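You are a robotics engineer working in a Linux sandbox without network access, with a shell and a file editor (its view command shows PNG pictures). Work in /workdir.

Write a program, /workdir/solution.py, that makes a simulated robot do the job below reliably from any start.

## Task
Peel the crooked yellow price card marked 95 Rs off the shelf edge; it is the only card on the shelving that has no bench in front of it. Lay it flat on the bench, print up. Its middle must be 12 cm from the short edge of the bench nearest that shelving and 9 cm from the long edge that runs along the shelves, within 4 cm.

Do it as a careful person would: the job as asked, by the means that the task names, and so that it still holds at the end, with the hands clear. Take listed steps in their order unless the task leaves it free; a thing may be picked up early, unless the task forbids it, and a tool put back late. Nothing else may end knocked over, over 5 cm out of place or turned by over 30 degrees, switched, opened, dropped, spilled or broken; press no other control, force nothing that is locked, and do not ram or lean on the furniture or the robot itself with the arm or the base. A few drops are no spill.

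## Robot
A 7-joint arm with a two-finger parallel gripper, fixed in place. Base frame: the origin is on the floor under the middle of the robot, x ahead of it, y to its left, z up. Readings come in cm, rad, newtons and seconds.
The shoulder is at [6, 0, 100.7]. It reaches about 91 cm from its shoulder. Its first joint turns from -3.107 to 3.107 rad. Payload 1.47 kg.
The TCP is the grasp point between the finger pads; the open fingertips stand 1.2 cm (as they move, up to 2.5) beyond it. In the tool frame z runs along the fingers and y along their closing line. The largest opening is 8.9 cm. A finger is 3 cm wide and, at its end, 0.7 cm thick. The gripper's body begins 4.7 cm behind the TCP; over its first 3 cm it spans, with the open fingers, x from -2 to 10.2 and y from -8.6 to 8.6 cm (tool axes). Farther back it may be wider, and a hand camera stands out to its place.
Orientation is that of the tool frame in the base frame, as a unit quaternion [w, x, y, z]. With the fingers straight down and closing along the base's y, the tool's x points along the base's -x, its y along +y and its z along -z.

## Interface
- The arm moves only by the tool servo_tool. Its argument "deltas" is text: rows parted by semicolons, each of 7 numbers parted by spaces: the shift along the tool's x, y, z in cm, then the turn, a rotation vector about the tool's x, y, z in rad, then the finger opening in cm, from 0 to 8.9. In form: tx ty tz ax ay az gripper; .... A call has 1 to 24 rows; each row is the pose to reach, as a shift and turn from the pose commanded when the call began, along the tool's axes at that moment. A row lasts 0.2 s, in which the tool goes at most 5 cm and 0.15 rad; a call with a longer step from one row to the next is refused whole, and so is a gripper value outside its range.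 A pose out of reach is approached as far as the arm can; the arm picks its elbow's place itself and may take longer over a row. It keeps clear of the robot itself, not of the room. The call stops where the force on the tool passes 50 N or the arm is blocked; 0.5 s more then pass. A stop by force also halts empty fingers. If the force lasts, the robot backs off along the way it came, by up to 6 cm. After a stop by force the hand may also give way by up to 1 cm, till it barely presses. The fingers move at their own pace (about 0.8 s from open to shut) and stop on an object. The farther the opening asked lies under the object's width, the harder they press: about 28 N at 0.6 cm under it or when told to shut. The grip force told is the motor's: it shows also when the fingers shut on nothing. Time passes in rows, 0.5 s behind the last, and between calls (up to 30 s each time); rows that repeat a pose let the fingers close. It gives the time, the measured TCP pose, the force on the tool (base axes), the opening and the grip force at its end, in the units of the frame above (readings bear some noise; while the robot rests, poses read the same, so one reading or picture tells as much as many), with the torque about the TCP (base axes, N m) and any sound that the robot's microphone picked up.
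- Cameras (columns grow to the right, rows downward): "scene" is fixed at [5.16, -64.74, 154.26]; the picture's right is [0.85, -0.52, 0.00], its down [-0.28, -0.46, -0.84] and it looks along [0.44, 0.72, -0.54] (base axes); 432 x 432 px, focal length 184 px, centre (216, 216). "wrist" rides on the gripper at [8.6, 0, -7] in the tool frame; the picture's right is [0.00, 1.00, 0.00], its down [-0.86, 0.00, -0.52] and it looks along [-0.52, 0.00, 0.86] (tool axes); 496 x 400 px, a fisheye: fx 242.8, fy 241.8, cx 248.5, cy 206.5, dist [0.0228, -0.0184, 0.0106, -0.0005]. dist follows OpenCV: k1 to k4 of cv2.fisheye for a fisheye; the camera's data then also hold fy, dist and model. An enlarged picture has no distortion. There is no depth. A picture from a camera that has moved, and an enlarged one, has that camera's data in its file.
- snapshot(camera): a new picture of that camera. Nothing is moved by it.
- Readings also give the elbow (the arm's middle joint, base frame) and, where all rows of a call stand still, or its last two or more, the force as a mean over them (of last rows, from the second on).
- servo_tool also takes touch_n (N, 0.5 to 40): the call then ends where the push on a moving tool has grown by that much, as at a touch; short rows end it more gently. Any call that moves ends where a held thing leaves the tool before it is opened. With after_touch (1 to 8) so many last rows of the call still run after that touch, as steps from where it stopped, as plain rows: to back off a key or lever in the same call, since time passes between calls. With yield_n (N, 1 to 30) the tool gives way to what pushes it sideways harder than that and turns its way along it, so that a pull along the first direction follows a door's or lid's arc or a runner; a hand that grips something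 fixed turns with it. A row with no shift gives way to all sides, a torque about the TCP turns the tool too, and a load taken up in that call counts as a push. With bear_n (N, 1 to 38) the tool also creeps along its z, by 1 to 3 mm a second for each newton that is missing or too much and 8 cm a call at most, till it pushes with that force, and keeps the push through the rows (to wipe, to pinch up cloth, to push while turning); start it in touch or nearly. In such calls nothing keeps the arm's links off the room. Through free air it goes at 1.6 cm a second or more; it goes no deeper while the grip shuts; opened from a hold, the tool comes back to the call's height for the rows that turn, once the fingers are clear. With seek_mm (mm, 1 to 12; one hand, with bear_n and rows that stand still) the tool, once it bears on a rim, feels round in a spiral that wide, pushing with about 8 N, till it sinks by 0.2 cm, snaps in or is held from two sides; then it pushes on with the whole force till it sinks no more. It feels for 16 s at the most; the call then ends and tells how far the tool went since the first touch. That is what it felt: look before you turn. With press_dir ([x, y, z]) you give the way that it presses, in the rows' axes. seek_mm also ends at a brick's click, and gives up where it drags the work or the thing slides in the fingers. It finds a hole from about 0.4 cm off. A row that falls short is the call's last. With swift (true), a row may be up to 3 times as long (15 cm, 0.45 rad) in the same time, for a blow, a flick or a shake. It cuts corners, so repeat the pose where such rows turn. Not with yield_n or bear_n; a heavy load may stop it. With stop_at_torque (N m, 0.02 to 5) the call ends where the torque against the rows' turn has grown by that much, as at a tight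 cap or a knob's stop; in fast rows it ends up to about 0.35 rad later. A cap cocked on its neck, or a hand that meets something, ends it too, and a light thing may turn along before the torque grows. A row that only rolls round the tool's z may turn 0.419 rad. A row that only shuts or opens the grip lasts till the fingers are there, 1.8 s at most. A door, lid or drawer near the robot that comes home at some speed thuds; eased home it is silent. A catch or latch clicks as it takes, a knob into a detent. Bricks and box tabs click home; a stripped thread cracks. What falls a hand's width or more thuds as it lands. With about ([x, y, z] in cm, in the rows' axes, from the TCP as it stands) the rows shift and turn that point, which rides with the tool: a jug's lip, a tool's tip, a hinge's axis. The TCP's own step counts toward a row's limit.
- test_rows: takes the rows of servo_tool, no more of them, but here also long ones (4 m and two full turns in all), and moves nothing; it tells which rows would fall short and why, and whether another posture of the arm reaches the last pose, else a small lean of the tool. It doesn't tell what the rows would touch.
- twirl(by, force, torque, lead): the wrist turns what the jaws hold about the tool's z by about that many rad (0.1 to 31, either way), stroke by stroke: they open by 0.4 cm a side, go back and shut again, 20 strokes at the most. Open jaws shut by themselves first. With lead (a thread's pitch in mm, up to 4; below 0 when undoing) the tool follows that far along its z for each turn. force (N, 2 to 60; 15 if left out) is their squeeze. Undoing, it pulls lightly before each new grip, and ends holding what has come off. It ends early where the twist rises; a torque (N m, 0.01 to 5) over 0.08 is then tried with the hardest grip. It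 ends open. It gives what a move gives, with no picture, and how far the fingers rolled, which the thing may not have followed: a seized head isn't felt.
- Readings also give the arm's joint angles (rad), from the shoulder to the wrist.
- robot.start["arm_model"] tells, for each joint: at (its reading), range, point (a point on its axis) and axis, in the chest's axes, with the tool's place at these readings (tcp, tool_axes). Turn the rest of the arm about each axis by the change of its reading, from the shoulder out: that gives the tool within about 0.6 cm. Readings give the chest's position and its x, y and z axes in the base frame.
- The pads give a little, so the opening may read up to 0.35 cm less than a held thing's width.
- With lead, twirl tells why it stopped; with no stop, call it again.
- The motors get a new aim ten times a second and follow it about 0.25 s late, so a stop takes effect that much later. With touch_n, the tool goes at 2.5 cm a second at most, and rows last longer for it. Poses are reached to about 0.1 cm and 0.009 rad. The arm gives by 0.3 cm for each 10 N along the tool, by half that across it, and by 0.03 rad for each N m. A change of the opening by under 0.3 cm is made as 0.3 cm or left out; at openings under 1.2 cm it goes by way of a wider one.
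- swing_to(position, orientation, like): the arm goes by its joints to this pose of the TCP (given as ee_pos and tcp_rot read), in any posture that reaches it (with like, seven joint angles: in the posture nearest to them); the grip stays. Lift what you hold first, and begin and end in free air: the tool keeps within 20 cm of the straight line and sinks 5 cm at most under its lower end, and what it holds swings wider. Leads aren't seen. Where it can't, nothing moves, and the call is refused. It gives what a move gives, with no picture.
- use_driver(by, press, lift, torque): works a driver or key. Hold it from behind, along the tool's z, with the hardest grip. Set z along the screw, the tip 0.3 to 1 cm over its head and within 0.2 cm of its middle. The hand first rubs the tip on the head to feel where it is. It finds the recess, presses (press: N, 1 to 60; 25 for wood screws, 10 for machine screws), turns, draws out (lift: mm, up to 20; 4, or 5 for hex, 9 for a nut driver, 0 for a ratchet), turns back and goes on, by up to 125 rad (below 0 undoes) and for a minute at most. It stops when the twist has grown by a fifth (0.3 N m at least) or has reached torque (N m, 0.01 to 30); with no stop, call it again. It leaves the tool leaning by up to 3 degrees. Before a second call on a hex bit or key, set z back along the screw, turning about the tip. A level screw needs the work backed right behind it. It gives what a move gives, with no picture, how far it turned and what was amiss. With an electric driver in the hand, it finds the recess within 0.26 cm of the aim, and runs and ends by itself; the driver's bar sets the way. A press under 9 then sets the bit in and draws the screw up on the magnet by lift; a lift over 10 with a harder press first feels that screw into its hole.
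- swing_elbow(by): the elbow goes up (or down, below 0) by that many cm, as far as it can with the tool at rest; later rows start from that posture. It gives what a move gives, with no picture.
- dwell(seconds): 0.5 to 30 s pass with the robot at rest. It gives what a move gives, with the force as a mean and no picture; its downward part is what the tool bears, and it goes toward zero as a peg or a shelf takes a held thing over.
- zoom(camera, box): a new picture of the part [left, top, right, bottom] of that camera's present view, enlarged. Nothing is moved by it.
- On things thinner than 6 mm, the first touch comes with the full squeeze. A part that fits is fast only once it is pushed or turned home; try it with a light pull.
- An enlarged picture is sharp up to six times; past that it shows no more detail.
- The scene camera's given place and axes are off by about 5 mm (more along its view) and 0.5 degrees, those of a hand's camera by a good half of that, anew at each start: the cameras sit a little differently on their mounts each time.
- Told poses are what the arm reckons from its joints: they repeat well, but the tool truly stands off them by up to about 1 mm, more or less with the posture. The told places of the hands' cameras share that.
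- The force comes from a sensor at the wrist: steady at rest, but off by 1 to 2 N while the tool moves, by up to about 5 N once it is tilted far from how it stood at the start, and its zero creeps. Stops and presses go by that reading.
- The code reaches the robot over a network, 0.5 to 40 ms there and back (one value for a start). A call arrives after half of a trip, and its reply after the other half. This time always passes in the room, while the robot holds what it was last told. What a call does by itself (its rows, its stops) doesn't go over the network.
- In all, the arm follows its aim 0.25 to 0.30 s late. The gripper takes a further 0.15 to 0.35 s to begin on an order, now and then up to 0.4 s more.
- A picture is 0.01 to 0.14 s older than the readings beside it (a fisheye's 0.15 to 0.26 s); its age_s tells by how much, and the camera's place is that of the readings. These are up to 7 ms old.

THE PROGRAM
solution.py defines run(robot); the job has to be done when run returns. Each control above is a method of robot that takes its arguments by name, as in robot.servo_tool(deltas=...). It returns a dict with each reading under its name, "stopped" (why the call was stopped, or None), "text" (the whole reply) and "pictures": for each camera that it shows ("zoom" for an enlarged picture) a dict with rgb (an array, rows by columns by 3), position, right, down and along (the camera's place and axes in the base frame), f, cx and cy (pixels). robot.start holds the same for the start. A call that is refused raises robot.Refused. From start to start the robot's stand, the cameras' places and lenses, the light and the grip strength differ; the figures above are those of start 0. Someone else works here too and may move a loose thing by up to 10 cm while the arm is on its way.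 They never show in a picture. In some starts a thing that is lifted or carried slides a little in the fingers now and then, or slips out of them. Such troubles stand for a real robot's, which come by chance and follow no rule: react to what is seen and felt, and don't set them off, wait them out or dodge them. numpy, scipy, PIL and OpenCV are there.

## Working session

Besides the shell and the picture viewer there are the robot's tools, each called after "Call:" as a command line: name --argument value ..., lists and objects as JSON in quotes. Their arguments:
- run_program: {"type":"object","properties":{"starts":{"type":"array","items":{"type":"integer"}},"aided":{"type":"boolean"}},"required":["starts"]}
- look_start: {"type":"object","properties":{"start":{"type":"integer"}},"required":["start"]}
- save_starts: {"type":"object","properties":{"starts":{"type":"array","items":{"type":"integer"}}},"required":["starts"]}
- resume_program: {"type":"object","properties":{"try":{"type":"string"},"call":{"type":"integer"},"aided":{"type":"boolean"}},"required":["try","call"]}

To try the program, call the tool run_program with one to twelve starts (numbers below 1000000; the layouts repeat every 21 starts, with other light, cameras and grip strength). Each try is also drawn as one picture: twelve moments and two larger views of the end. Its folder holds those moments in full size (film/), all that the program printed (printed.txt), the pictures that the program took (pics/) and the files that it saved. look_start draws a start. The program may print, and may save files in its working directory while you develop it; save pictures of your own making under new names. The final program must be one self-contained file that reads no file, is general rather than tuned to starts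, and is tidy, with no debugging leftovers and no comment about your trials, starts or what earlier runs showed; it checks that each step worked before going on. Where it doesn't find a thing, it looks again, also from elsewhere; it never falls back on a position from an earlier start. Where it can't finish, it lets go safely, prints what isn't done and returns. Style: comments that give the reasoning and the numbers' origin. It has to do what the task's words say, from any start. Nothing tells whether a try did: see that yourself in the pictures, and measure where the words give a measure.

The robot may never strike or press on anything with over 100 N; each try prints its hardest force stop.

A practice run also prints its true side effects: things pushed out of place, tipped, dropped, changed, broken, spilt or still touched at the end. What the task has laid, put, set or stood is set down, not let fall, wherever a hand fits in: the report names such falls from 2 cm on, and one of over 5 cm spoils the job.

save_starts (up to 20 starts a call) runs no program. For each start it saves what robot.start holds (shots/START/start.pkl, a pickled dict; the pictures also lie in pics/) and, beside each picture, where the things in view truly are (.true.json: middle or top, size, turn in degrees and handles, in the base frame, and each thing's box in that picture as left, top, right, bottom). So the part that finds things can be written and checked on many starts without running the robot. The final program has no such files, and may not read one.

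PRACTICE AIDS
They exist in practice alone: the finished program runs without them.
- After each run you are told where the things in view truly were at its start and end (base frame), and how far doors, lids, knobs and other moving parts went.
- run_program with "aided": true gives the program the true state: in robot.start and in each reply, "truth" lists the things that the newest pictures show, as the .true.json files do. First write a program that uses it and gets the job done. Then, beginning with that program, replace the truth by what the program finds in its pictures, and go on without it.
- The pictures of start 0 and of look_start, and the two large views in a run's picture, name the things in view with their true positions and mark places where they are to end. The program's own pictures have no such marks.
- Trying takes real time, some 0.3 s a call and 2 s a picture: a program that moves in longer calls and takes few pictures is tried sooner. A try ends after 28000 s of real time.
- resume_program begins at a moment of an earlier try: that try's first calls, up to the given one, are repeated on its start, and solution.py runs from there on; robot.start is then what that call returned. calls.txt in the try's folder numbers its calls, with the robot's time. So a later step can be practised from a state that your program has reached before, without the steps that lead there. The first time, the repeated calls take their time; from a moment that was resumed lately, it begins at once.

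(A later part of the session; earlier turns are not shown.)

View /workdir/dev/w.png

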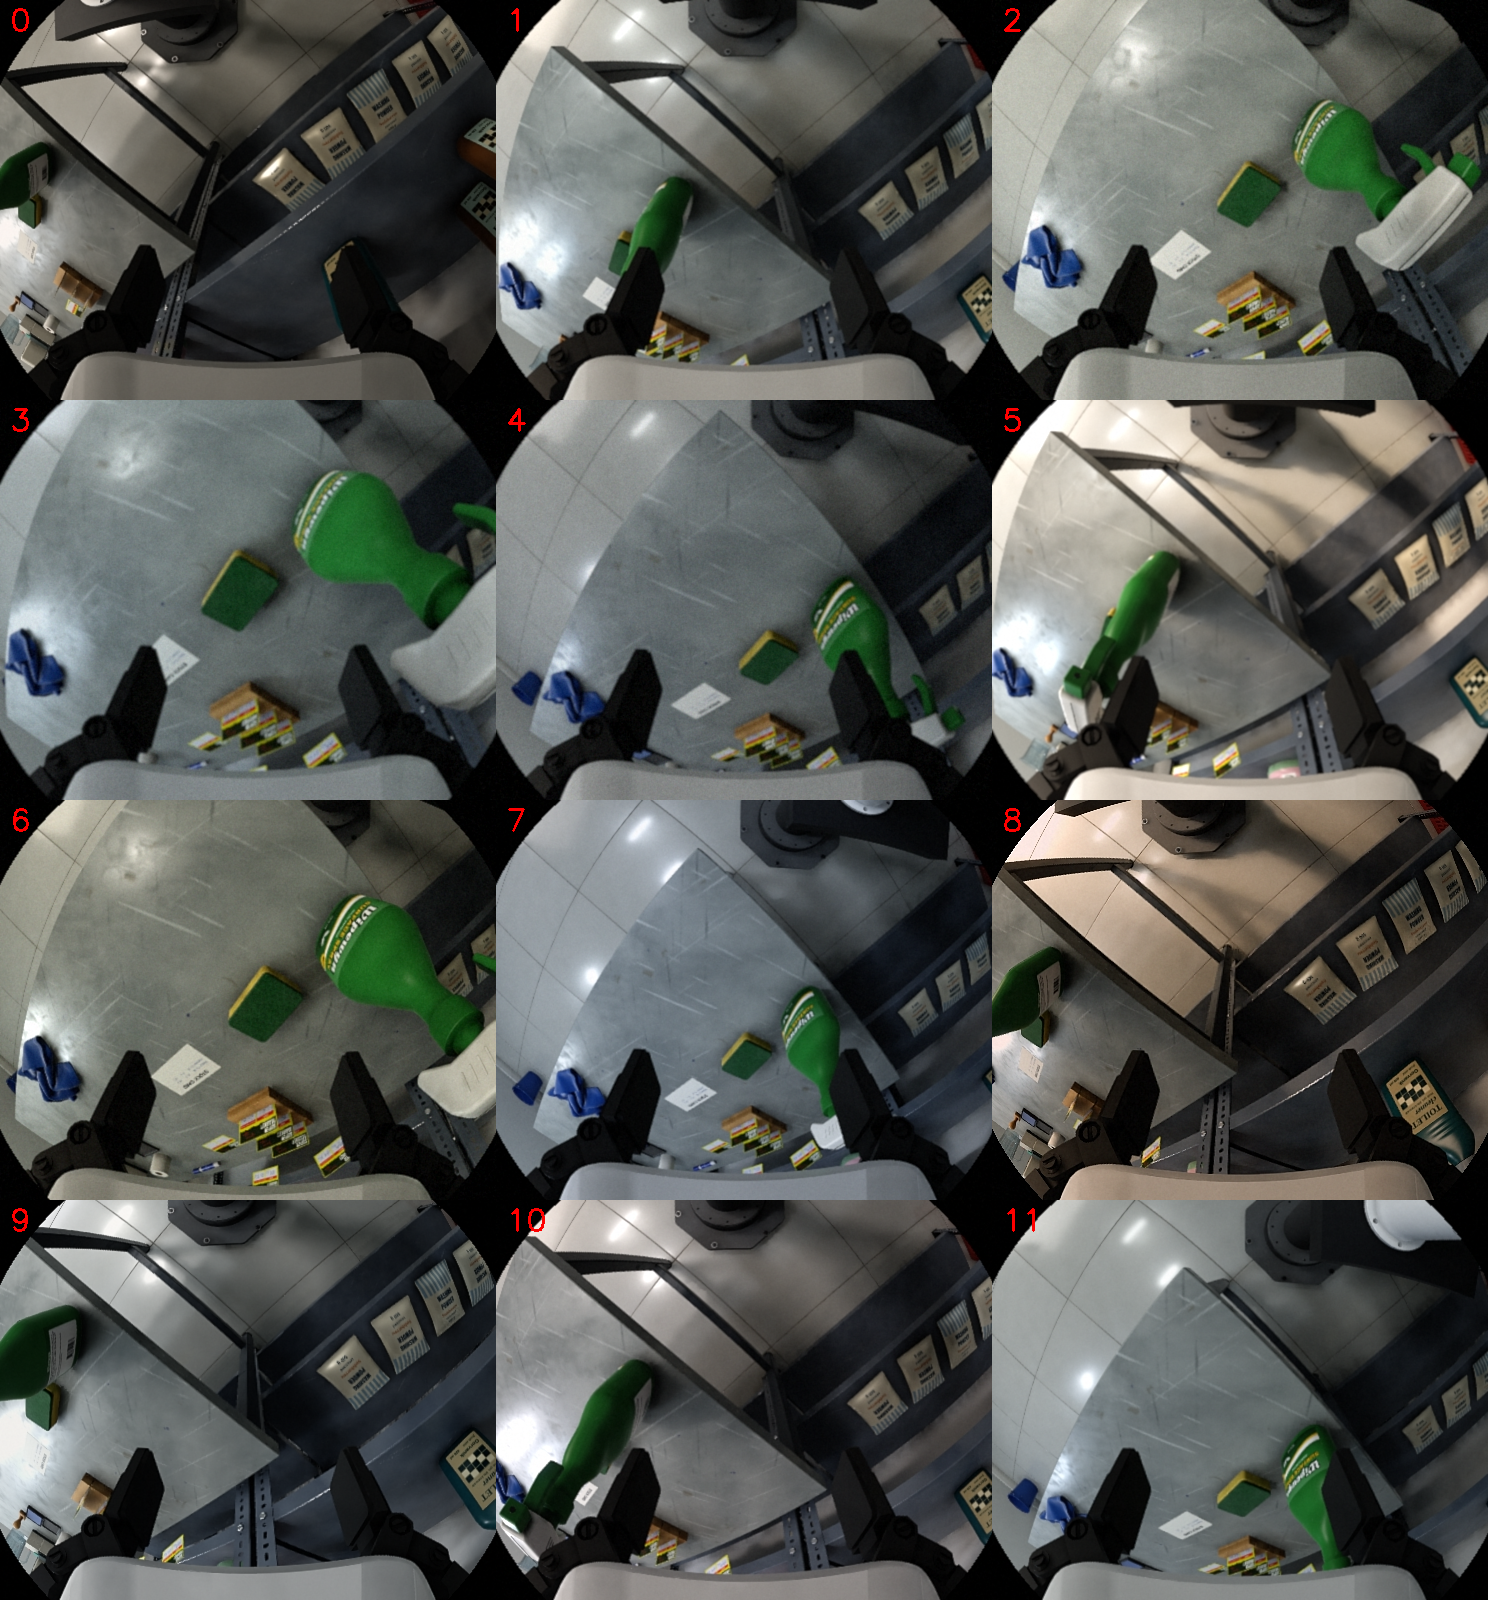

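```bash
cd /workdir; cat > dev/lib.py <<'E'
import numpy as np, cv2
from scipy.spatial.transform import Rotation as Rot
from scipy.optimize import least_squares
UP=np.array([0,0,1.])
def unit(v):
    v=np.asarray(v,float); return v/np.linalg.norm(v)
def q2R(q): return Rot.from_quat([q[1],q[2],q[3],q[0]]).as_matrix()
def R2q(R):
    x,y,z,w=Rot.from_matrix(R).as_quat(); return [float(w),float(x),float(y),float(z)]
def rot(axis,a): return Rot.from_rotvec(unit(axis)*a).as_matrix()
def frame(z,x):
    z=unit(z); x=unit(np.asarray(x)-z*np.dot(x,z)); return np.column_stack([x,np.cross(z,x),z])
class Arm:
    def __init__(s,start):
        m=start['arm_model']
        C=np.array(start['chest axes']).T; c=np.array(start['chest position'])
        s.at=np.array(m['at']); s.rng=np.array(m['range'])
        s.pt=np.array(m['point'])@C.T+c; s.ax=np.array(m['axis'])@C.T
        s.ax/=np.linalg.norm(s.ax,axis=1)[:,None]
        s.tcp=C@np.array(m['tcp'])+c; s.R=Rot.from_matrix(C@np.array(m['tool_axes']).T).as_matrix()
    def fk(s,q):
        R=np.eye(3); t=np.zeros(3); pts=[]; axs=[]
        Rs=Rot.from_rotvec(s.ax*(np.asarray(q)-s.at)[:,None]).as_matrix()
        for i in range(7):
            pts.append(R@s.pt[i]+t); axs.append(R@s.ax[i])
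            t=t+R@(s.pt[i]-Rs[i]@s.pt[i]); R=R@Rs[i]
        return R@s.tcp+t, R@s.R, np.array(pts), np.array(axs)
    def ik(s,p,R,q0,w=0.02):
        lo,hi=s.rng[:,0]+.03,s.rng[:,1]-.03
        def res(q):
            P,Q,_,_=s.fk(q)
            return np.r_[P-p,30*Rot.from_matrix(Q@R.T).as_rotvec(),w*(q-q0)]
        r=least_squares(res,np.clip(q0,lo+1e-3,hi-1e-3),bounds=(lo,hi),max_nfev=100)
        return r.x,np.linalg.norm(r.fun[:6])
class Hand:
    def __init__(s,robot):
        s.robot=robot; s.take(robot.start); s.arm=Arm(robot.start); s.grip=min(8.9,robot.start['gripper_width'])
    def take(s,r):
        s.r=r; s.p=np.array(r['ee_pos']); s.R=q2R(r['tcp_rot']); s.q=np.array(r['joint angles']); return r
    def log(s,tag=''):
        r=s.r; print(tag,'t',r['clock'],'p',r['ee_pos'],'F',r['force'],'T',r['ft_torque'],'w',r['gripper_width'],r['grasp_force'],'q',r['joint angles'],'stop',r['stopped'])
    def rows(s,poses,grip=None,**kw):
        if grip is not None: s.grip=grip
        out=[]
        for p,R in poses:
            d=s.R.T@(p-s.p); a=Rot.from_matrix(s.R.T@R).as_rotvec()
            out.append(' '.join('%.4f'%v for v in [*d,*a,s.grip]))
        return s.take(s.robot.servo_tool(deltas='; '.join(out),**kw))
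    def move(s,p,R=None,grip=None,step=3.,turn=.12,**kw):
        R=s.R if R is None else R; p=np.asarray(p,float)
        while True:
            a=Rot.from_matrix(s.R.T@R).as_rotvec(); d=p-s.p
            n=max(1,int(np.ceil(max(np.linalg.norm(d)/step,np.linalg.norm(a)/turn))))
            r=s.rows([(s.p+d*k/n,s.R@Rot.from_rotvec(a*k/n).as_matrix()) for k in range(1,min(n,24)+1)],grip,**kw)
            if n<=24 or r['stopped']: return r
    def swing(s,p,R,like=None):
        kw={} if like is None else dict(like=[float(v) for v in like])
        return s.take(s.robot.swing_to(position=[float(v) for v in p],orientation=R2q(R),**kw))
E
cat > dev/kin.py <<'E'
import sys,pickle; sys.path.insert(0,'dev')
from lib import *
np.set_printoptions(precision=2,suppress=True,linewidth=200)
d=pickle.load(open('shots/0/start.pkl','rb')); A=Arm(d)
for s in [1,2,5,8]:
    e=pickle.load(open(f'shots/{s}/start.pkl','rb'))
    P,R,pts,_=A.fk(e['joint angles']); print(P,e['ee_pos'],pts[3],e['elbow'],e['joint angles'])
P,R,pts,ax=A.fk(np.zeros(7)); print(P,R,pts,ax,sep='\n')
u=unit([1,-1,0]); n=unit([1,1,0]); S=np.array([u,n,UP])
rng=np.random.default_rng(0)
def sols(p,R,N=25):
    out=[]
    for i in range(N):
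        q0=rng.uniform(A.rng[:,0],A.rng[:,1]); q0[0]=rng.uniform(0,1.6); q0[2]=rng.uniform(-1.5,1.5)
        q,e=A.ik(p,R,q0)
        if e<.1: out.append(q)
    out.sort(key=lambda q:(np.sign(q[4]),q[2]))
    for q in out:
        _,_,pts,_=A.fk(q); print('  q',q,'elbow',S@pts[3],'wrist',S@pts[5])
for nn in [60,70]:
    for el in [30]:
        a=np.radians(el); print('grasp',nn,el)
        sols(18*u+nn*n+121.5*UP,frame(u*np.cos(a)+UP*np.sin(a),-UP))
    a=np.radians(-30); print('place',nn)
    sols(43*u+(nn-12)*n+83*UP,frame(u*np.cos(a)+UP*np.sin(a),-n))
E
python3 dev/kin.py
```

```text
[ 39.16   1.13 104.69] [39.16, 1.14, 104.73] [  3.03 -20.13 122.43] [3.0, -20.11, 122.41] [1.236, -0.867, -0.806, 2.238, -0.583, 1.587, -2.508]
[ 46.64 -25.28 108.52] [46.65, -25.25, 108.57] [ 10.54  -2.82 129.99] [10.51, -2.79, 130.01] [-0.531, 0.003, -0.026, 1.698, 0.0, 1.443, 2.581]
[ 39.16  -0.9  107.76] [39.19, -0.91, 107.76] [  6.35 -23.64 118.79] [6.32, -23.61, 118.81] [1.422, -1.033, -0.819, 2.124, -0.698, 1.801, -2.41]
[ 41.73  19.95 106.6 ] [41.7, 19.98, 106.67] [  7.12  -4.99 130.03] [7.1, -4.99, 130.01] [1.187, -0.291, -0.583, 2.002, -0.162, 1.388, -2.485]
[ -4.1    0.01 188.94]
[[-1.  0. -0.]
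 [-0. -1. -0.]
 [-0. -0.  1.]]
[[  6.01   0.   100.7 ]
 [  6.01   0.   100.7 ]
 [  6.01   0.01 130.  ]
 [ 11.26   0.   130.  ]
 [  3.51  -0.   164.25]
 [  3.51  -0.   164.25]
 [ -4.09   0.   173.96]]
[[ 0.  0.  1.]
 [-0.  1.  0.]
 [-0.  0.  1.]
 [-0.  1.  0.]
 [-0. -0.  1.]
 [-0.  1. -0.]
 [-0. -0.  1.]]
grasp 60 30
  q [ 1.88  0.94 -1.35  1.73 -1.26  1.32 -1.09] elbow [-15.14  19.95 116.95] wrist [ -5.14  53.27 112.21]
  q [ 1.36  0.48 -0.49  1.72 -1.76  1.84 -1.06] elbow [ -3.38  20.46 124.48] wrist [ -5.23  53.37 112.36]
  q [ 1.25  0.46 -0.35  1.72 -1.81  1.89 -1.07] elbow [ -2.03  20.65 124.74] wrist [ -5.2   53.33 112.3 ]
  q [ 0.88  0.44  0.12  1.73 -1.97  2.03 -1.12] elbow [  2.03  21.32 124.99] wrist [ -5.05  53.18 112.06]
  q [ 0.78  0.45  0.23  1.74 -2.01  2.07 -1.13] elbow [  3.06  21.51 124.93] wrist [ -5.    53.14 111.97]
  q [ 0.31  0.58  0.83  1.77 -2.31  2.27 -1.26] elbow [  9.38  22.91 123.32] wrist [ -4.54  52.77 111.17]
  q [-1.26 -1.57  1.33  1.79 -0.55  0.85 -1.42] elbow [-19.53  22.13 101.9 ] wrist [ -3.96  52.5  110.17]
  q [ 1.69  2.03 -2.12  1.82  0.22  0.77 -1.91] elbow [-14.69  24.67  90.18] wrist [ -2.11  52.84 106.95]
  q [ 1.07  1.14 -0.52  0.75  1.53 -1.63  1.81] elbow [ -1.33  32.33 108.89] wrist [ -2.48  67.4  107.6 ]
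  q [ 1.07  1.14 -0.52  0.75  1.53 -1.63  1.81] elbow [ -1.33  32.33 108.89] wrist [ -2.48  67.4  107.6 ]
  q [ 1.07  1.14 -0.52  0.75  1.53 -1.63  1.81] elbow [ -1.33  32.33 108.89] wrist [ -2.48  67.4  107.6 ]
  q [ 1.07  1.14 -0.52  0.75  1.53 -1.63  1.81] elbow [ -1.33  32.33 108.89] wrist [ -2.48  67.4  107.6 ]
  q [ 1.07  1.14 -0.52  0.75  1.53 -1.63  1.81] elbow [ -1.33  32.33 108.89] wrist [ -2.48  67.4  107.6 ]
  q [ 0.93  1.38 -0.36  0.17  1.4  -1.63  1.5 ] elbow [  1.87  33.92 101.3 ] wrist [ -3.63  67.6  109.59]
  q [ 0.93  1.38 -0.36  0.17  1.4  -1.63  1.5 ] elbow [  1.87  33.92 101.3 ] wrist [ -3.63  67.6  109.59]
  q [-0.05  1.26  1.49  1.81  2.77  2.44 -2.01] elbow [ 21.5   26.97 109.22] wrist [ -1.77  53.12 106.37]
  q [-1.92 -1.46  1.5   0.65  2.62 -1.31  1.56] elbow [ -3.23  32.82 104.47] wrist [ -3.42  67.61 109.22]
  q [-1.91 -1.39  1.71  0.68  2.39 -1.35  1.64] elbow [ -3.45  32.65 105.21] wrist [ -3.11  67.59 108.69]
  q [-0.02  1.67  1.74  1.76  2.2   2.2  -2.33] elbow [21.79 28.23 98.75] wrist [ -0.76  54.5  104.62]
place 60
  q [-3.02 -0.49 -2.93  2.07 -1.69  0.96 -2.28] elbow [ 14.69  19.24 124.21] wrist [ 24.5   43.03 100.32]
  q [ 1.23  0.84 -1.09  2.11 -1.07  0.3  -2.44] elbow [ -1.63  27.43 118.43] wrist [24.06 42.17 99.57]
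  q [ 0.72  0.53 -0.47  2.07 -1.51  0.69 -2.28] elbow [  7.9   22.79 123.71] wrist [ 24.52  43.08 100.36]
  q [ 0.41  0.48 -0.12  2.07 -1.61  0.83 -2.27] elbow [ 11.48  20.93 124.28] wrist [ 24.52  43.09 100.37]
  q [ 0.25  0.48  0.06  2.07 -1.65  0.9  -2.28] elbow [ 13.22  20.02 124.31] wrist [ 24.51  43.07 100.35]
  q [ 0.2   0.48  0.12  2.07 -1.66  0.92 -2.28] elbow [ 13.77  19.73 124.28] wrist [ 24.51  43.06 100.34]
  q [ 0.09  0.49  0.24  2.07 -1.69  0.97 -2.28] elbow [ 14.98  19.08 124.18] wrist [ 24.49  43.03 100.32]
  q [ 0.01  0.5   0.33  2.07 -1.72  1.01 -2.29] elbow [ 15.92  18.58 124.04] wrist [ 24.48  43.   100.3 ]
  q [-1.99 -0.75  2.15  2.09 -1.2   0.38 -2.37] elbow [  0.41  26.52 120.09] wrist [24.27 42.56 99.93]
  q [ 1.57  1.71 -1.36  2.08  1.31  0.47  2.14] elbow [-12.52  28.28  95.45] wrist [18.41 43.9  89.79]
  q [ 1.51  1.47 -1.25  2.12  0.99  0.26  2.3 ] elbow [-11.53  29.46 101.97] wrist [18.8  42.9  90.45]
  q [ 1.42  1.17 -1.21  2.2   0.03  0.1   3.02] elbow [ -8.22  29.5  110.35] wrist [21.18 40.45 94.57]
  q [ 1.42  1.17 -1.21  2.2   0.03  0.1   3.02] elbow [ -8.22  29.5  110.35] wrist [21.18 40.45 94.57]
  q [ 1.42  1.17 -1.21  2.2   0.03  0.1   3.02] elbow [ -8.22  29.5  110.35] wrist [21.18 40.45 94.57]
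  q [ 1.07  1.11 -0.82  1.6   2.49 -0.54  0.45] elbow [  0.23  32.07 110.51] wrist [19.96 54.84 92.46]
  q [ 0.96  1.02 -0.62  1.65  2.16 -0.63  0.69] elbow [  2.51  31.53 112.51] wrist [19.18 53.84 91.12]
  q [ 0.73  0.91 -0.3   1.7   1.83 -0.81  0.88] elbow [  7.14  30.39 114.66] wrist [18.69 52.84 90.26]
  q [ 0.47  0.88  0.03  1.71  1.61 -1.    0.93] elbow [ 12.09  28.99 115.28] wrist [18.57 52.54 90.05]
  q [ 0.4   0.89  0.12  1.71  1.56 -1.05  0.93] elbow [ 13.45  28.57 115.2 ] wrist [18.56 52.53 90.05]
  q [ 0.04  1.    0.59  1.7   1.31 -1.34  0.88] elbow [ 20.36  26.09 112.94] wrist [18.69 52.86 90.27]
  q [-1.6  -1.58  1.84  2.1   1.17  0.35  2.21] elbow [-12.17  29.02  98.95] wrist [18.56 43.49 90.03]
grasp 70 30
  q [ 1.48  1.72 -2.01  1.25 -0.1   1.   -1.69] elbow [-10.95  29.75  98.44] wrist [ -2.94  62.46 108.4 ]
  q [ 1.54  1.54 -1.78  1.23 -0.45  1.06 -1.52] elbow [-12.11  29.04 102.71] wrist [ -3.58  62.42 109.5 ]
  q [ 1.55  1.44 -1.66  1.22 -0.62  1.11 -1.44] elbow [-12.16  28.72 104.99] wrist [ -3.87  62.47 110.  ]
  q [ 1.39  0.97 -0.89  1.17 -1.41  1.51 -1.23] elbow [ -7.28  27.96 114.52] wrist [ -4.64  62.83 111.33]
  q [ 1.31  0.91 -0.71  1.16 -1.55  1.6  -1.23] elbow [ -5.67  28.01 115.65] wrist [ -4.66  62.85 111.37]
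  q [ 1.3   0.9  -0.68  1.16 -1.57  1.61 -1.23] elbow [ -5.42  28.02 115.79] wrist [ -4.66  62.85 111.38]
  q [ 1.25  0.87 -0.58  1.17 -1.64  1.66 -1.23] elbow [ -4.52  28.08 116.25] wrist [ -4.66  62.85 111.37]
  q [ 1.14  0.83 -0.36  1.17 -1.78  1.75 -1.24] elbow [ -2.59  28.23 116.97] wrist [ -4.62  62.82 111.3 ]
  q [ 0.85  0.8   0.13  1.19 -2.11  1.94 -1.3 ] elbow [  1.84  28.75 117.44] wrist [ -4.4   62.69 110.93]
  q [ 0.84  0.8   0.15  1.19 -2.12  1.95 -1.3 ] elbow [  2.02  28.78 117.43] wrist [ -4.39  62.68 110.9 ]
  q [ 0.84  0.8   0.15  1.19 -2.12  1.95 -1.3 ] elbow [  2.03  28.78 117.43] wrist [ -4.39  62.68 110.9 ]
  q [-1.59 -1.41  1.52  1.22 -0.67  1.12 -1.42] elbow [-12.1   28.63 105.66] wrist [ -3.94  62.49 110.14]
  q [ 0.26  1.33  1.43  1.24  2.8   2.19 -1.91] elbow [ 14.08  31.68 106.81] wrist [ -2.12  62.84 106.97]
  q [ 0.26  1.42  1.53  1.23  2.65  2.16 -1.98] elbow [ 14.36  31.93 104.95] wrist [ -1.87  63.03 106.54]
place 70
  q [ 1.23  1.13 -1.09  1.8  -0.28  0.36 -3.02] elbow [ -3.3   31.18 110.9 ] wrist [22.07 50.45 96.11]
  q [ 1.01  0.89 -0.81  1.74 -0.89  0.53 -2.65] elbow [  2.38  29.56 116.27] wrist [23.42 51.31 98.46]
  q [ 0.81  0.78 -0.55  1.72 -1.14  0.67 -2.53] elbow [  6.29  28.16 118.32] wrist [23.8  51.77 99.11]
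  q [ 0.5   0.71 -0.14  1.7  -1.39  0.87 -2.46] elbow [ 11.43  26.16 119.54] wrist [24.   52.08 99.47]
  q [ 0.36  0.71  0.04  1.7  -1.48  0.96 -2.45] elbow [ 13.51  25.31 119.59] wrist [24.04 52.14 99.53]
  q [ 0.33  0.71  0.08  1.7  -1.5   0.98 -2.45] elbow [ 14.03  25.1  119.57] wrist [24.04 52.14 99.54]
  q [ 0.2   0.72  0.25  1.69 -1.57  1.05 -2.45] elbow [ 15.95  24.3  119.34] wrist [24.05 52.16 99.55]
  q [-0.16  0.86  0.73  1.7  -1.82  1.32 -2.48] elbow [ 22.13  21.65 116.94] wrist [23.97 52.02 99.41]
  q [-2.3  -1.52  1.91  0.74 -2.91 -0.92 -0.18] elbow [  7.64  33.83 100.54] wrist [22.28 65.48 96.49]
  q [-2.08 -0.94  2.26  1.76 -0.78  0.48 -2.71] elbow [  1.08  29.98 115.34] wrist [23.23 51.11 98.12]
  q [ 0.5   1.64  2.92  0.07 -0.81 -1.34 -0.14] elbow [ 11.4   32.98 103.84] wrist [22.12 65.53 96.22]
  q [ 1.34  1.4  -1.24  1.79  0.43  0.39  2.77] elbow [ -6.93  31.64 104.07] wrist [20.25 50.9  92.97]
  q [ 1.29  1.26 -1.17  1.81  0.06  0.35  3.02] elbow [ -5.28  31.54 107.82] wrist [21.18 50.45 94.57]
  q [ 1.29  1.26 -1.17  1.81  0.06  0.35  3.02] elbow [ -5.28  31.54 107.82] wrist [21.18 50.45 94.57]
  q [ 0.71  1.35 -0.55  0.77  2.52 -0.96  0.19] elbow [  9.06  33.56 102.75] wrist [20.89 65.46 94.08]
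  q [ 0.68  1.33 -0.42  0.79  2.37 -0.98  0.25] elbow [  9.51  33.45 103.18] wrist [20.67 65.36 93.69]
  q [ 0.67  1.32 -0.38  0.8   2.33 -0.99  0.27] elbow [  9.67  33.41 103.31] wrist [20.6  65.33 93.58]
  q [ 0.61  1.29 -0.22  0.82  2.15 -1.03  0.33] elbow [ 10.46  33.2  103.78] wrist [20.36 65.18 93.17]
  q [ 0.52  1.28  0.03  0.85  1.89 -1.12  0.41] elbow [ 11.95  32.8  104.16] wrist [20.11 64.98 92.73]
  q [ 0.51  1.28  0.06  0.85  1.87 -1.13  0.41] elbow [ 12.1   32.76 104.17] wrist [20.1  64.97 92.7 ]
  q [ 0.49  1.28  0.11  0.85  1.82 -1.15  0.42] elbow [ 12.44  32.66 104.18] wrist [20.06 64.94 92.65]
  q [-1.74 -1.65  1.74  1.74  0.92  0.54  2.48] elbow [-8.25 31.07 97.37] wrist [19.28 52.   91.29]
```

```bash
cd /workdir; cat > dev/e1.py <<'E'
def run(robot):
    h=Hand(robot)
    tr=robot.start['truth']; print(type(tr), tr if not isinstance(tr,list) else tr[:2])
    things=tr['things'] if isinstance(tr,dict) and 'things' in tr else tr
    c=np.array([t for t in things if t['name']=='price card' and t['centre'][2]>120][0]['centre'])
    u=unit([1,-1,0]); n=unit([1,1,0])
    h.move(np.r_[h.p[:2],122]); h.log('up')
    print(h.r['text']); print(h.r['pictures'].keys())
    a=np.radians(-31)
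    R=frame(n*np.cos(a)+UP*np.sin(a),-UP)
    p=c-n*20-u*3+UP*3
    q,e=h.arm.ik(p,R,np.array([1.2,0,-.4,1.5,-.5,.6,-2.4])); print(q,e)
    h.swing(p,R,q); h.log('look')
    r=robot.snapshot(camera='wrist')
    r=robot.zoom(camera='wrist',box=[168,110,328,270])
    print({k:v for k,v in r['pictures']['zoom'].items() if k!='rgb'},r['pictures']['zoom']['rgb'].shape)
    robot.snapshot(camera='scene')
    a=np.radians(27); z=u*np.cos(a)+UP*np.sin(a)
    R=frame(z,-UP)
    g=c-u*2.4-UP*3.7
    p=g-z*8-n*10
    q,e=h.arm.ik(p,R,np.array([1.2,.5,-.3,1.7,-1.8,1.8,-1.1])); print(q,e)
    h.swing(p,R,q); h.log('side')
    h.move(g-z*8,grip=3.); h.log('pre')
    r=robot.zoom(camera='wrist',box=[148,130,348,330])
    pic=robot.snapshot(camera='scene')['pictures']['scene']
    d=c-pic['position']; x=pic['cx']+pic['f']*d@pic['right']/(d@pic['along']); y=pic['cy']+pic['f']*d@pic['down']/(d@pic['along'])
    robot.zoom(camera='scene',box=[int(x-60),int(y-40),int(x+40),int(y+60)])
E
cat dev/lib.py dev/e1.py > solution.py
```

```text
(no output)
```

Call:
run_program --starts '[0,5]' --aided true

```text
start 0: the program crashed; ended at 7 s after 6 calls; force stops 0; side effects: card end doesn't lie flat; picture: runs/004_start0/film.png
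truly, at the start (base frame, cm): price card middle [57.0, 27.8, 125.3], turned -45.0 degrees; pricing bench top top [97.6, -50.9, 80.0], turned -45.0 degrees; toilet cleaner bottle middle [56.7, 43.6, 100.0], turned -35.0 degrees; toilet cleaner bottle middle [59.3, 37.7, 138.8], turned -39.0 degrees; toilet cleaner bottle middle [45.4, 52.9, 138.8], turned -42.0 degrees; bath cleaner bottle middle [33.7, 63.9, 100.0], turned -48.0 degrees; toilet cleaner bottle middle [69.5, 29.0, 138.8], turned -37.0 degrees; nozzle cap middle [58.2, 38.6, 149.6], turned -39.0 degrees; bleach bottle middle [55.7, 57.4, 140.8], turned -15.0 degrees; bath cleaner bottle middle [45.0, 68.8, 100.0], turned -37.0 degrees; spray bottle trigger middle [38.8, -15.8, 102.5], turned to -0.0 degrees (shut 0.0, open 20.0)
truly, at the end (base frame, cm): price card middle [57.0, 27.8, 125.3], turned -45.0 degrees; pricing bench top top [97.6, -50.9, 80.0], turned -45.0 degrees; toilet cleaner bottle middle [59.3, 37.7, 138.8], turned -39.0 degrees; toilet cleaner bottle middle [69.5, 29.0, 138.8], turned -37.0 degrees; nozzle cap middle [58.2, 38.6, 149.6], turned -39.0 degrees; nozzle cap middle [55.5, 44.4, 110.8], turned -35.0 degrees; nozzle cap middle [68.4, 29.9, 149.6], turned -37.0 degrees; toilet cleaner bottle middle [45.4, 52.9, 138.8], turned -42.0 degrees; toilet cleaner bottle middle [56.7, 43.6, 100.0], turned -35.0 degrees
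truly, parts that move: spray bottle trigger turns from 0 (shut) to 20 (open) degrees: -0 at the start, -0 to -0 on the way, -0 at the end
<class 'list'> [{'name': 'price card', 'centre': [57.0, 27.8, 125.3], 'size': [9.8, 7.2, 0.1], 'yaw': -45.0, 'tilt': 90, 'foot_top_z': [119.8, 130.7]}, {'name': 'pricing bench top', 'top': [97.6, -50.9, 80.0], 'size': [134.0, 43.0], 'yaw': -45.0}]
up t 1.4 p [38.37, 27.4, 121.99] F [0.4, -0.1, -0.5] T [0.01, 0.04, -0.01] w 8.88 0.0 q [0.7, -0.052, 0.002, 1.36, 0.0, 1.833, -2.44] stop None
clock: 1.4
ee_pos: [38.37, 27.4, 121.99]
tcp_rot: [0.001, 0.0, 1.0, 0.001]
force: [0.4, -0.1, -0.5]
ft_torque: [0.01, 0.04, -0.01]
gripper_width: 8.88
grasp_force: 0.0
joint angles: [0.7, -0.052, 0.002, 1.36, 0.0, 1.833, -2.44]
elbow: [8.8, 2.4, 130.19]
joints allow a turn about the tool's z of: [5.411, -0.524]
chest position: [0.01, 0.0, 100.7]
chest axes: [[1.0, 0.0, 0.0], [0.0, 1.0, 0.0], [0.0, 0.0, 1.0]]
dict_keys([])
[ 1.27088675 -1.11009617 -0.50934671  2.28983444 -0.58003204  0.84587171
 -3.02432947] 3.284432787572925e-05
look t 6.3 p [40.78, 15.78, 128.32] F [0.3, -0.3, -0.5] T [0.04, -0.05, 0.07] w 8.88 0.1 q [-0.079, -0.375, -0.002, 1.731, -2.334, -1.124, -0.969] stop None
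{'position': array([ 33.36,   8.42, 124.54]), 'right': array([-0.7083,  0.7059,  0.0014]), 'down': array([ 1.3e-03, -7.0e-04,  1.0e+00]), 'along': array([ 7.059e-01,  7.083e-01, -4.000e-04]), 'f': 688.3, 'cx': 249.4, 'cy': 302.3, 'age_s': 0.221} (496, 496, 3)
[ 1.37584271  0.25589923 -0.20030368  2.05325443 -1.660017    2.13161752
 -0.96898678] 1.1865019570919372e-05
Traceback (most recent call last):
  File "solution.py", line 81, in run
    h.swing(p,R,q); h.log('side')
    ~~~~~~~^^^^^^^
  File "solution.py", line 58, in swing
    return s.take(s.robot.swing_to(position=[float(v) for v in p],orientation=R2q(R),**kw))
                  ~~~~~~~~~~~~~~~~^^^^^^^^^^^^^^^^^^^^^^^^^^^^^^^^^^^^^^^^^^^^^^^^^^^^^^^^
Refused: it found no way there; nothing moved

start 5: the program crashed; ended at 7 s after 6 calls; force stops 0; side effects: card end doesn't lie flat; picture: runs/004_start5/film.png
truly, at the start (base frame, cm): price card middle [60.6, 31.3, 125.3], turned -45.0 degrees; pricing bench top top [101.1, -47.4, 80.0], turned -45.0 degrees; spray bottle trigger middle [42.3, -12.2, 102.5], turned to -0.0 degrees (shut 0.0, open 20.0); spray bottle middle [45.6, -13.8, 93.5], turned -25.0 degrees; sponge middle [56.6, -24.0, 81.6]
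truly, at the end (base frame, cm): price card middle [60.6, 31.3, 125.3], turned -45.0 degrees; pricing bench top top [101.1, -47.4, 80.0], turned -45.0 degrees; toilet cleaner bottle middle [62.8, 41.2, 138.8], turned -39.0 degrees; toilet cleaner bottle middle [73.1, 32.5, 138.8], turned -37.0 degrees; nozzle cap middle [61.7, 42.1, 149.6], turned -39.0 degrees; nozzle cap middle [59.1, 47.9, 110.8], turned -35.0 degrees; nozzle cap middle [71.9, 33.4, 149.6], turned -37.0 degrees; toilet cleaner bottle middle [48.9, 56.4, 138.8], turned -42.0 degrees; spray bottle trigger middle [42.3, -12.2, 102.5], turned to -0.0 degrees (shut 0.0, open 20.0); toilet cleaner bottle middle [60.3, 47.1, 100.0], turned -35.0 degrees
truly, parts that move: spray bottle trigger turns from 0 (shut) to 20 (open) degrees: -0 at the start, -0 to -0 on the way, -0 at the end
<class 'list'> [{'name': 'price card', 'centre': [60.6, 31.3, 125.3], 'size': [9.8, 7.2, 0.1], 'yaw': -45.0, 'tilt': 90, 'foot_top_z': [119.8, 130.7]}, {'name': 'pricing bench top', 'top': [101.1, -47.4, 80.0], 'size': [134.0, 43.0], 'yaw': -45.0}]
up t 1.6 p [39.14, -0.89, 122.07] F [-0.3, 0.0, -0.1] T [-0.01, -0.04, -0.01] w 8.88 0.0 q [1.52, -0.766, -0.754, 1.602, -0.571, 2.072, -2.515] stop None
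clock: 1.6
ee_pos: [39.14, -0.89, 122.07]
tcp_rot: [0.001, 0.0, 1.0, 0.002]
force: [-0.3, 0.0, -0.1]
ft_torque: [-0.01, -0.04, -0.01]
gripper_width: 8.88
grasp_force: 0.0
joint angles: [1.52, -0.766, -0.754, 1.602, -0.571, 2.072, -2.515]
elbow: [8.71, -17.69, 124.52]
joints allow a turn about the tool's z of: [6.283, -1.047]
chest position: [0.01, -0.0, 100.7]
chest axes: [[1.0, 0.0, 0.0], [0.0, 1.0, 0.0], [0.0, 0.0, 1.0]]
dict_keys([])
[ 1.3252669  -0.95240456 -0.5802347   2.22294774 -0.5746283   0.73585466
 -3.02433   ] 2.9893187708403837e-05
look t 6.4 p [44.32, 19.3, 128.29] F [-0.1, 0.1, 2.1] T [-0.22, 0.19, -0.02] w 8.88 0.1 q [0.033, -0.264, 0.026, 1.621, -2.405, -1.025, -0.857] stop None
{'position': array([ 36.89,  11.91, 124.48]), 'right': array([-0.705 ,  0.7092,  0.0037]), 'down': array([-0.0018, -0.007 ,  1.    ]), 'along': array([0.7092, 0.705 , 0.0062]), 'f': 688.3, 'cx': 249.4, 'cy': 302.3, 'age_s': 0.202} (496, 496, 3)
[ 1.3472758   0.39424818 -0.23340162  1.86673417 -1.68854118  2.06284251
 -1.01807614] 6.747628065473278e-06
Traceback (most recent call last):
  File "solution.py", line 81, in run
    h.swing(p,R,q); h.log('side')
    ~~~~~~~^^^^^^^
  File "solution.py", line 58, in swing
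    return s.take(s.robot.swing_to(position=[float(v) for v in p],orientation=R2q(R),**kw))
                  ~~~~~~~~~~~~~~~~^^^^^^^^^^^^^^^^^^^^^^^^^^^^^^^^^^^^^^^^^^^^^^^^^^^^^^^^
Refused: it found no way there; nothing moved
```

```bash
cd /workdir; ls runs/004_start0 runs/004_start0/*/; cat runs/004_start0/calls.txt; cat runs/004_start0/pics/*zoom*.json
```

```text
runs/004_start0:
calls.txt
film
film.png
pics
printed.txt
solution.py

runs/004_start0/film/:
00_0s.png
01_0s.png
02_6s.png
03_6s.png
04_6s.png
05_6s.png
06_6s.png
07_6s.png
08_6s.png
09_6s.png
10_7s.png
11_7s.png

runs/004_start0/pics/:
000_scene.json
000_scene.png
000_wrist.json
000_wrist.png
004_wrist.json
004_wrist.png
005_zoom.json
005_zoom.png
006_scene.json
006_scene.png
1 1.4 s servo_tool
2 6.3 s swing_to
3 6.3 s snapshot
4 6.3 s zoom
5 6.4 s snapshot
{"position": [33.36, 8.42, 124.54], "right": [-0.7083, 0.7059, 0.0014], "down": [0.0013, -0.0007, 1.0], "along": [0.7059, 0.7083, -0.0004], "f": 688.3, "cx": 249.4, "cy": 302.3, "age_s": 0.221}
```

View /workdir/runs/004_start0/film.png

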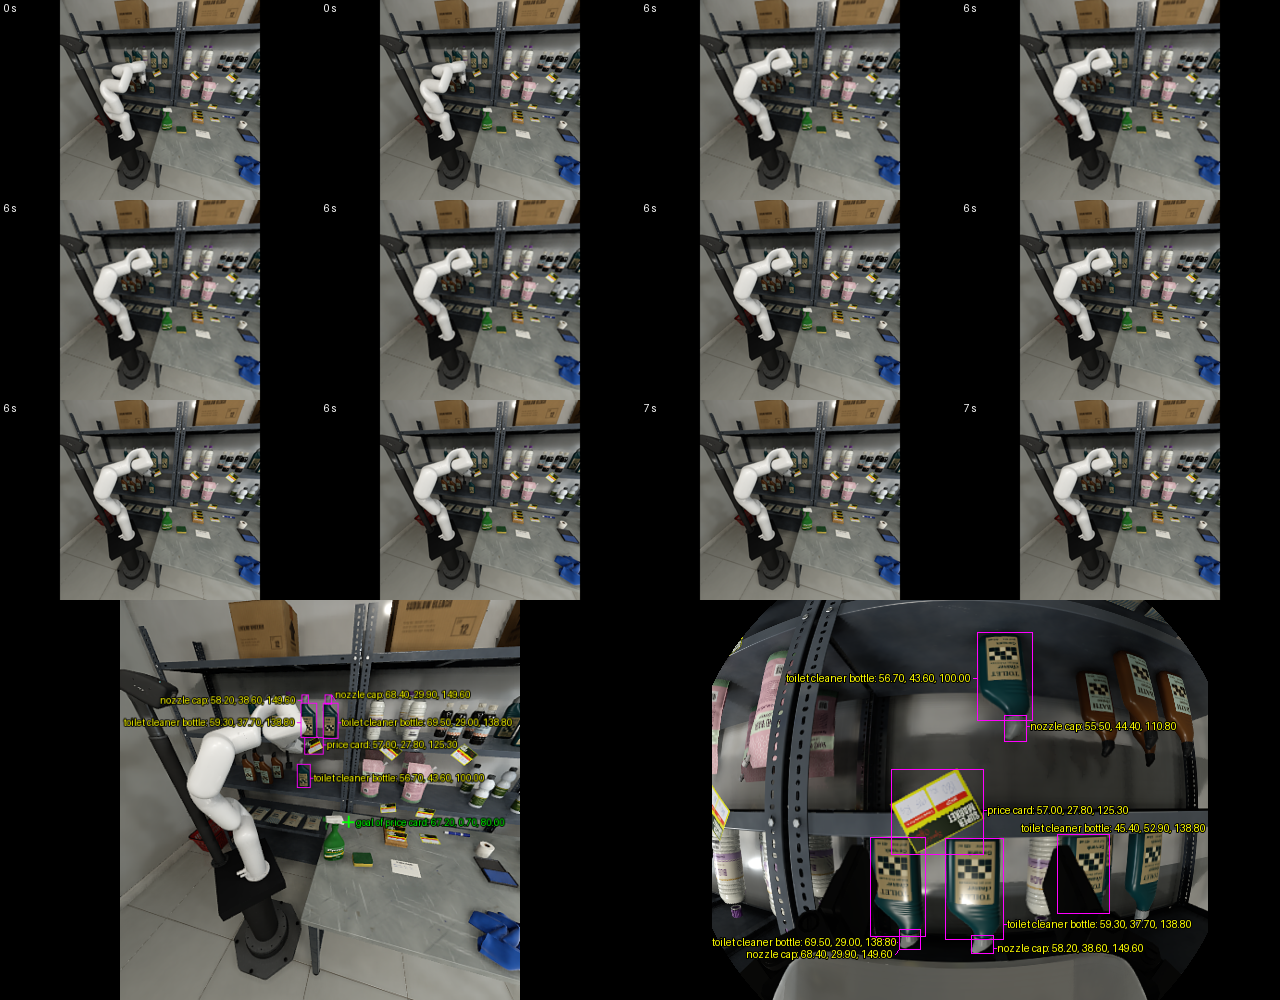

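View /workdir/runs/004_start0/pics/005_zoom.png

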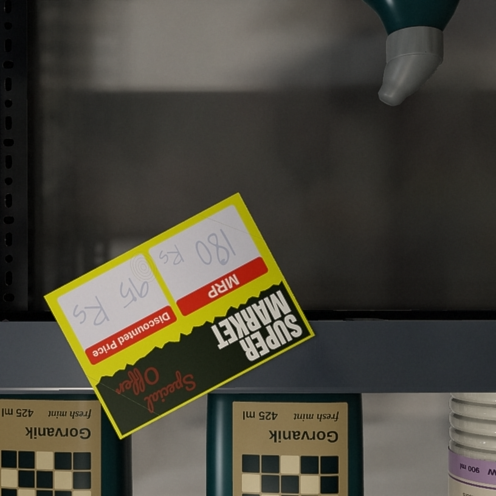

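View /workdir/runs/004_start5/pics/006_scene.png

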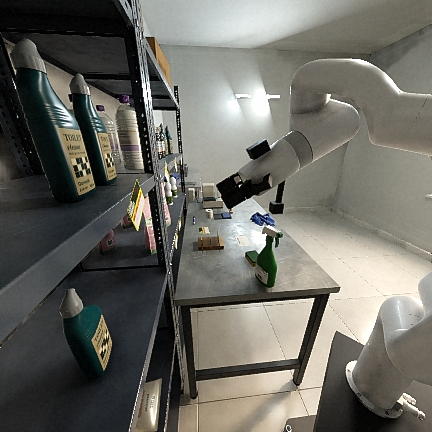

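```bash
cd /workdir; cat > dev/e2.py <<'E'
def zscene(robot,c,w=50):
    pic=robot.start['pictures']['scene'] if 'scene' in robot.start['pictures'] else robot.snapshot(camera='scene')['pictures']['scene']
    d=c-pic['position']; x=pic['cx']+pic['f']*d@pic['right']/(d@pic['along']); y=pic['cy']+pic['f']*d@pic['down']/(d@pic['along'])
    x=np.clip(x,w,432-w); y=np.clip(y,w,432-w)
    return robot.zoom(camera='scene',box=[int(x-w),int(y-w),int(x+w),int(y+w)])
def run(robot):
    h=Hand(robot)
    c=np.array([t for t in robot.start['truth'] if t['name']=='price card' and t['centre'][2]>120][0]['centre'])
    u=unit([1,-1,0]); n=unit([1,1,0])
    h.move(np.r_[h.p[:2],122]); h.log('up')
    a=np.radians(28); z=u*np.cos(a)+UP*np.sin(a); v=-u*np.sin(a)+UP*np.cos(a)
    R=frame(z,-UP)
    g=c-z*(4.9-1.0)-v*2.0
    p=g-z*6-n*20
    q,e=h.arm.ik(p,R,np.array([1.2,.2,-.3,2.0,-1.7,2.0,-1.0])); print(q,e)
    h.swing(p,R,q); h.log('side')
    h.move(g-z*6,grip=2.5); h.log('pre')
    robot.snapshot(camera='wrist'); robot.snapshot(camera='scene')
    h.move(g,step=1,touch_n=4); h.log('in')
    robot.zoom(camera='wrist',box=[148,150,348,350]); zscene(robot,c)
    h.rows([(h.p,h.R)]*2,grip=0); h.log('shut')
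    robot.zoom(camera='wrist',box=[148,150,348,350]); zscene(robot,c)
    # peel: swing the held end out about the far end of the glued stretch
    piv=c+u*4.5; p0,R0=h.p.copy(),h.R.copy()
    for k in range(1,9):
        Q=rot(UP,np.radians(3*k))
        h.move(piv+Q@(p0-piv),Q@R0,step=.3); h.log('peel %d'%k)
        if k%2==0:
            r=zscene(robot,c); print([t for t in r['truth'] if 'card' in t['name']][:1])
    h.move(h.p-n*5,step=.5); h.log('away')
    r=robot.zoom(camera='wrist',box=[148,150,348,350]); r=zscene(robot,c); print([t for t in r['truth'] if 'card' in t['name']][:1])
E
cat dev/lib.py dev/e2.py > solution.py
```

```text
(no output)
```

Call:
run_program --starts '[5]' --aided true

```text
start 5: the program crashed; ended at 2 s after 2 calls; force stops 0; side effects: card end doesn't lie flat; picture: runs/005_start5/film.png
truly, at the start (base frame, cm): price card middle [60.6, 31.3, 125.3], turned -45.0 degrees; pricing bench top top [101.1, -47.4, 80.0], turned -45.0 degrees; spray bottle trigger middle [42.3, -12.2, 102.5], turned to -0.0 degrees (shut 0.0, open 20.0); spray bottle middle [45.6, -13.8, 93.5], turned -25.0 degrees; sponge middle [56.6, -24.0, 81.6]
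truly, at the end (base frame, cm): price card middle [60.6, 31.3, 125.3], turned -45.0 degrees; pricing bench top top [101.1, -47.4, 80.0], turned -45.0 degrees; spray bottle trigger middle [42.3, -12.2, 102.5], turned to -0.0 degrees (shut 0.0, open 20.0); spray bottle middle [45.6, -13.8, 93.5], turned -25.0 degrees
truly, parts that move: spray bottle trigger turns from 0 (shut) to 20 (open) degrees: -0 at the start, -0 to -0 on the way, -0 at the end
up t 1.6 p [39.14, -0.98, 122.02] F [-0.1, 0.0, 0.0] T [0.0, -0.01, 0.0] w 8.88 0.0 q [1.522, -0.77, -0.754, 1.604, -0.572, 2.072, -2.515] stop None
[ 1.35719231  0.08708158 -0.16171357  2.25197623 -1.67466777  2.17939676
 -0.94274774] 7.279234877347898e-06
Traceback (most recent call last):
  File "solution.py", line 74, in run
    h.swing(p,R,q); h.log('side')
    ~~~~~~~^^^^^^^
  File "solution.py", line 58, in swing
    return s.take(s.robot.swing_to(position=[float(v) for v in p],orientation=R2q(R),**kw))
                  ~~~~~~~~~~~~~~~~^^^^^^^^^^^^^^^^^^^^^^^^^^^^^^^^^^^^^^^^^^^^^^^^^^^^^^^^
Refused: it found no way there; nothing moved
```

```bash
cd /workdir; cat >> dev/lib.py <<'E'
    def joints(s,q,parts=3):
        q0=s.q.copy()
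        for k in range(1,parts+1):
            qq=q0+(q-q0)*k/parts; p,R,_,_=s.arm.fk(qq)
            s.swing(p,R,qq); print('   want',np.round(qq,2),'got',s.q,np.round(p,1),s.r['clock'])
E
sed -i 's/h.swing(p,R,q); h.log(.side.)/h.joints(q); h.log("side")/' dev/e2.py; cat dev/lib.py dev/e2.py > solution.py
```

```text
(no output)
```

Call:
run_program --starts '[5]' --aided true

```text
start 5: the program crashed; ended at 4 s after 4 calls; force stops 0; side effects: card end doesn't lie flat; picture: runs/006_start5/film.png
truly, at the start (base frame, cm): price card middle [60.6, 31.3, 125.3], turned -45.0 degrees; pricing bench top top [101.1, -47.4, 80.0], turned -45.0 degrees; spray bottle trigger middle [42.3, -12.2, 102.5], turned to -0.0 degrees (shut 0.0, open 20.0); spray bottle middle [45.6, -13.8, 93.5], turned -25.0 degrees; sponge middle [56.6, -24.0, 81.6]
truly, at the end (base frame, cm): price card middle [60.6, 31.3, 125.3], turned -45.0 degrees; pricing bench top top [101.1, -47.4, 80.0], turned -45.0 degrees; spray bottle trigger middle [42.3, -12.2, 102.5], turned to -0.0 degrees (shut 0.0, open 20.0); toilet cleaner bottle middle [62.8, 41.2, 138.8], turned -39.0 degrees; spray bottle middle [45.6, -13.8, 93.5], turned -25.0 degrees; toilet cleaner bottle middle [73.1, 32.5, 138.8], turned -37.0 degrees; nozzle cap middle [59.1, 47.9, 110.8], turned -35.0 degrees
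truly, parts that move: spray bottle trigger turns from 0 (shut) to 20 (open) degrees: -0 at the start, -0 to -0 on the way, -0 at the end
up t 1.6 p [39.15, -0.9, 122.02] F [-0.1, 0.1, -0.1] T [-0.01, -0.01, 0.0] w 8.88 0.0 q [1.522, -0.768, -0.754, 1.604, -0.572, 2.072, -2.513] stop None
[ 1.35719231  0.08708158 -0.16171357  2.25197623 -1.67466777  2.17939676
 -0.94274774] 7.279234877347898e-06
   want [ 1.47 -0.48 -0.56  1.82 -0.94  2.11 -1.99] got [ 1.395 -0.464 -0.517  1.824 -0.918  2.079 -2.011] [ 40.    3.  121.6] 3.1
   want [ 1.41 -0.2  -0.36  2.04 -1.31  2.14 -1.47] got [ 1.353 -0.192 -0.309  2.032 -1.299  2.133 -1.466] [ 41.2  10.4 122.4] 4.5
Traceback (most recent call last):
  File "solution.py", line 79, in run
    h.joints(q); h.log("side")
    ~~~~~~~~^^^
  File "solution.py", line 63, in joints
    s.swing(p,R,qq); print('   want',np.round(qq,2),'got',s.q,np.round(p,1),s.r['clock'])
    ~~~~~~~^^^^^^^^
  File "solution.py", line 58, in swing
    return s.take(s.robot.swing_to(position=[float(v) for v in p],orientation=R2q(R),**kw))
                  ~~~~~~~~~~~~~~~~^^^^^^^^^^^^^^^^^^^^^^^^^^^^^^^^^^^^^^^^^^^^^^^^^^^^^^^^
Refused: it found no way there; nothing moved
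```

```bash
cd /workdir; cat >> dev/lib.py <<'E'
    def test(s,p,R):
        d=s.R.T@(p-s.p); a=Rot.from_matrix(s.R.T@R).as_rotvec()
        t=s.robot.test_rows(deltas=' '.join('%.4f'%v for v in [*d,*a,s.grip])); print('TEST',{k:v for k,v in t.items() if k!='truth'})
E
sed -i 's/h.joints(q); h.log("side")/h.test(p,R); h.move(p,R); h.log("side")/' dev/e2.py; cat dev/lib.py dev/e2.py > solution.py
```

```text
(no output)
```

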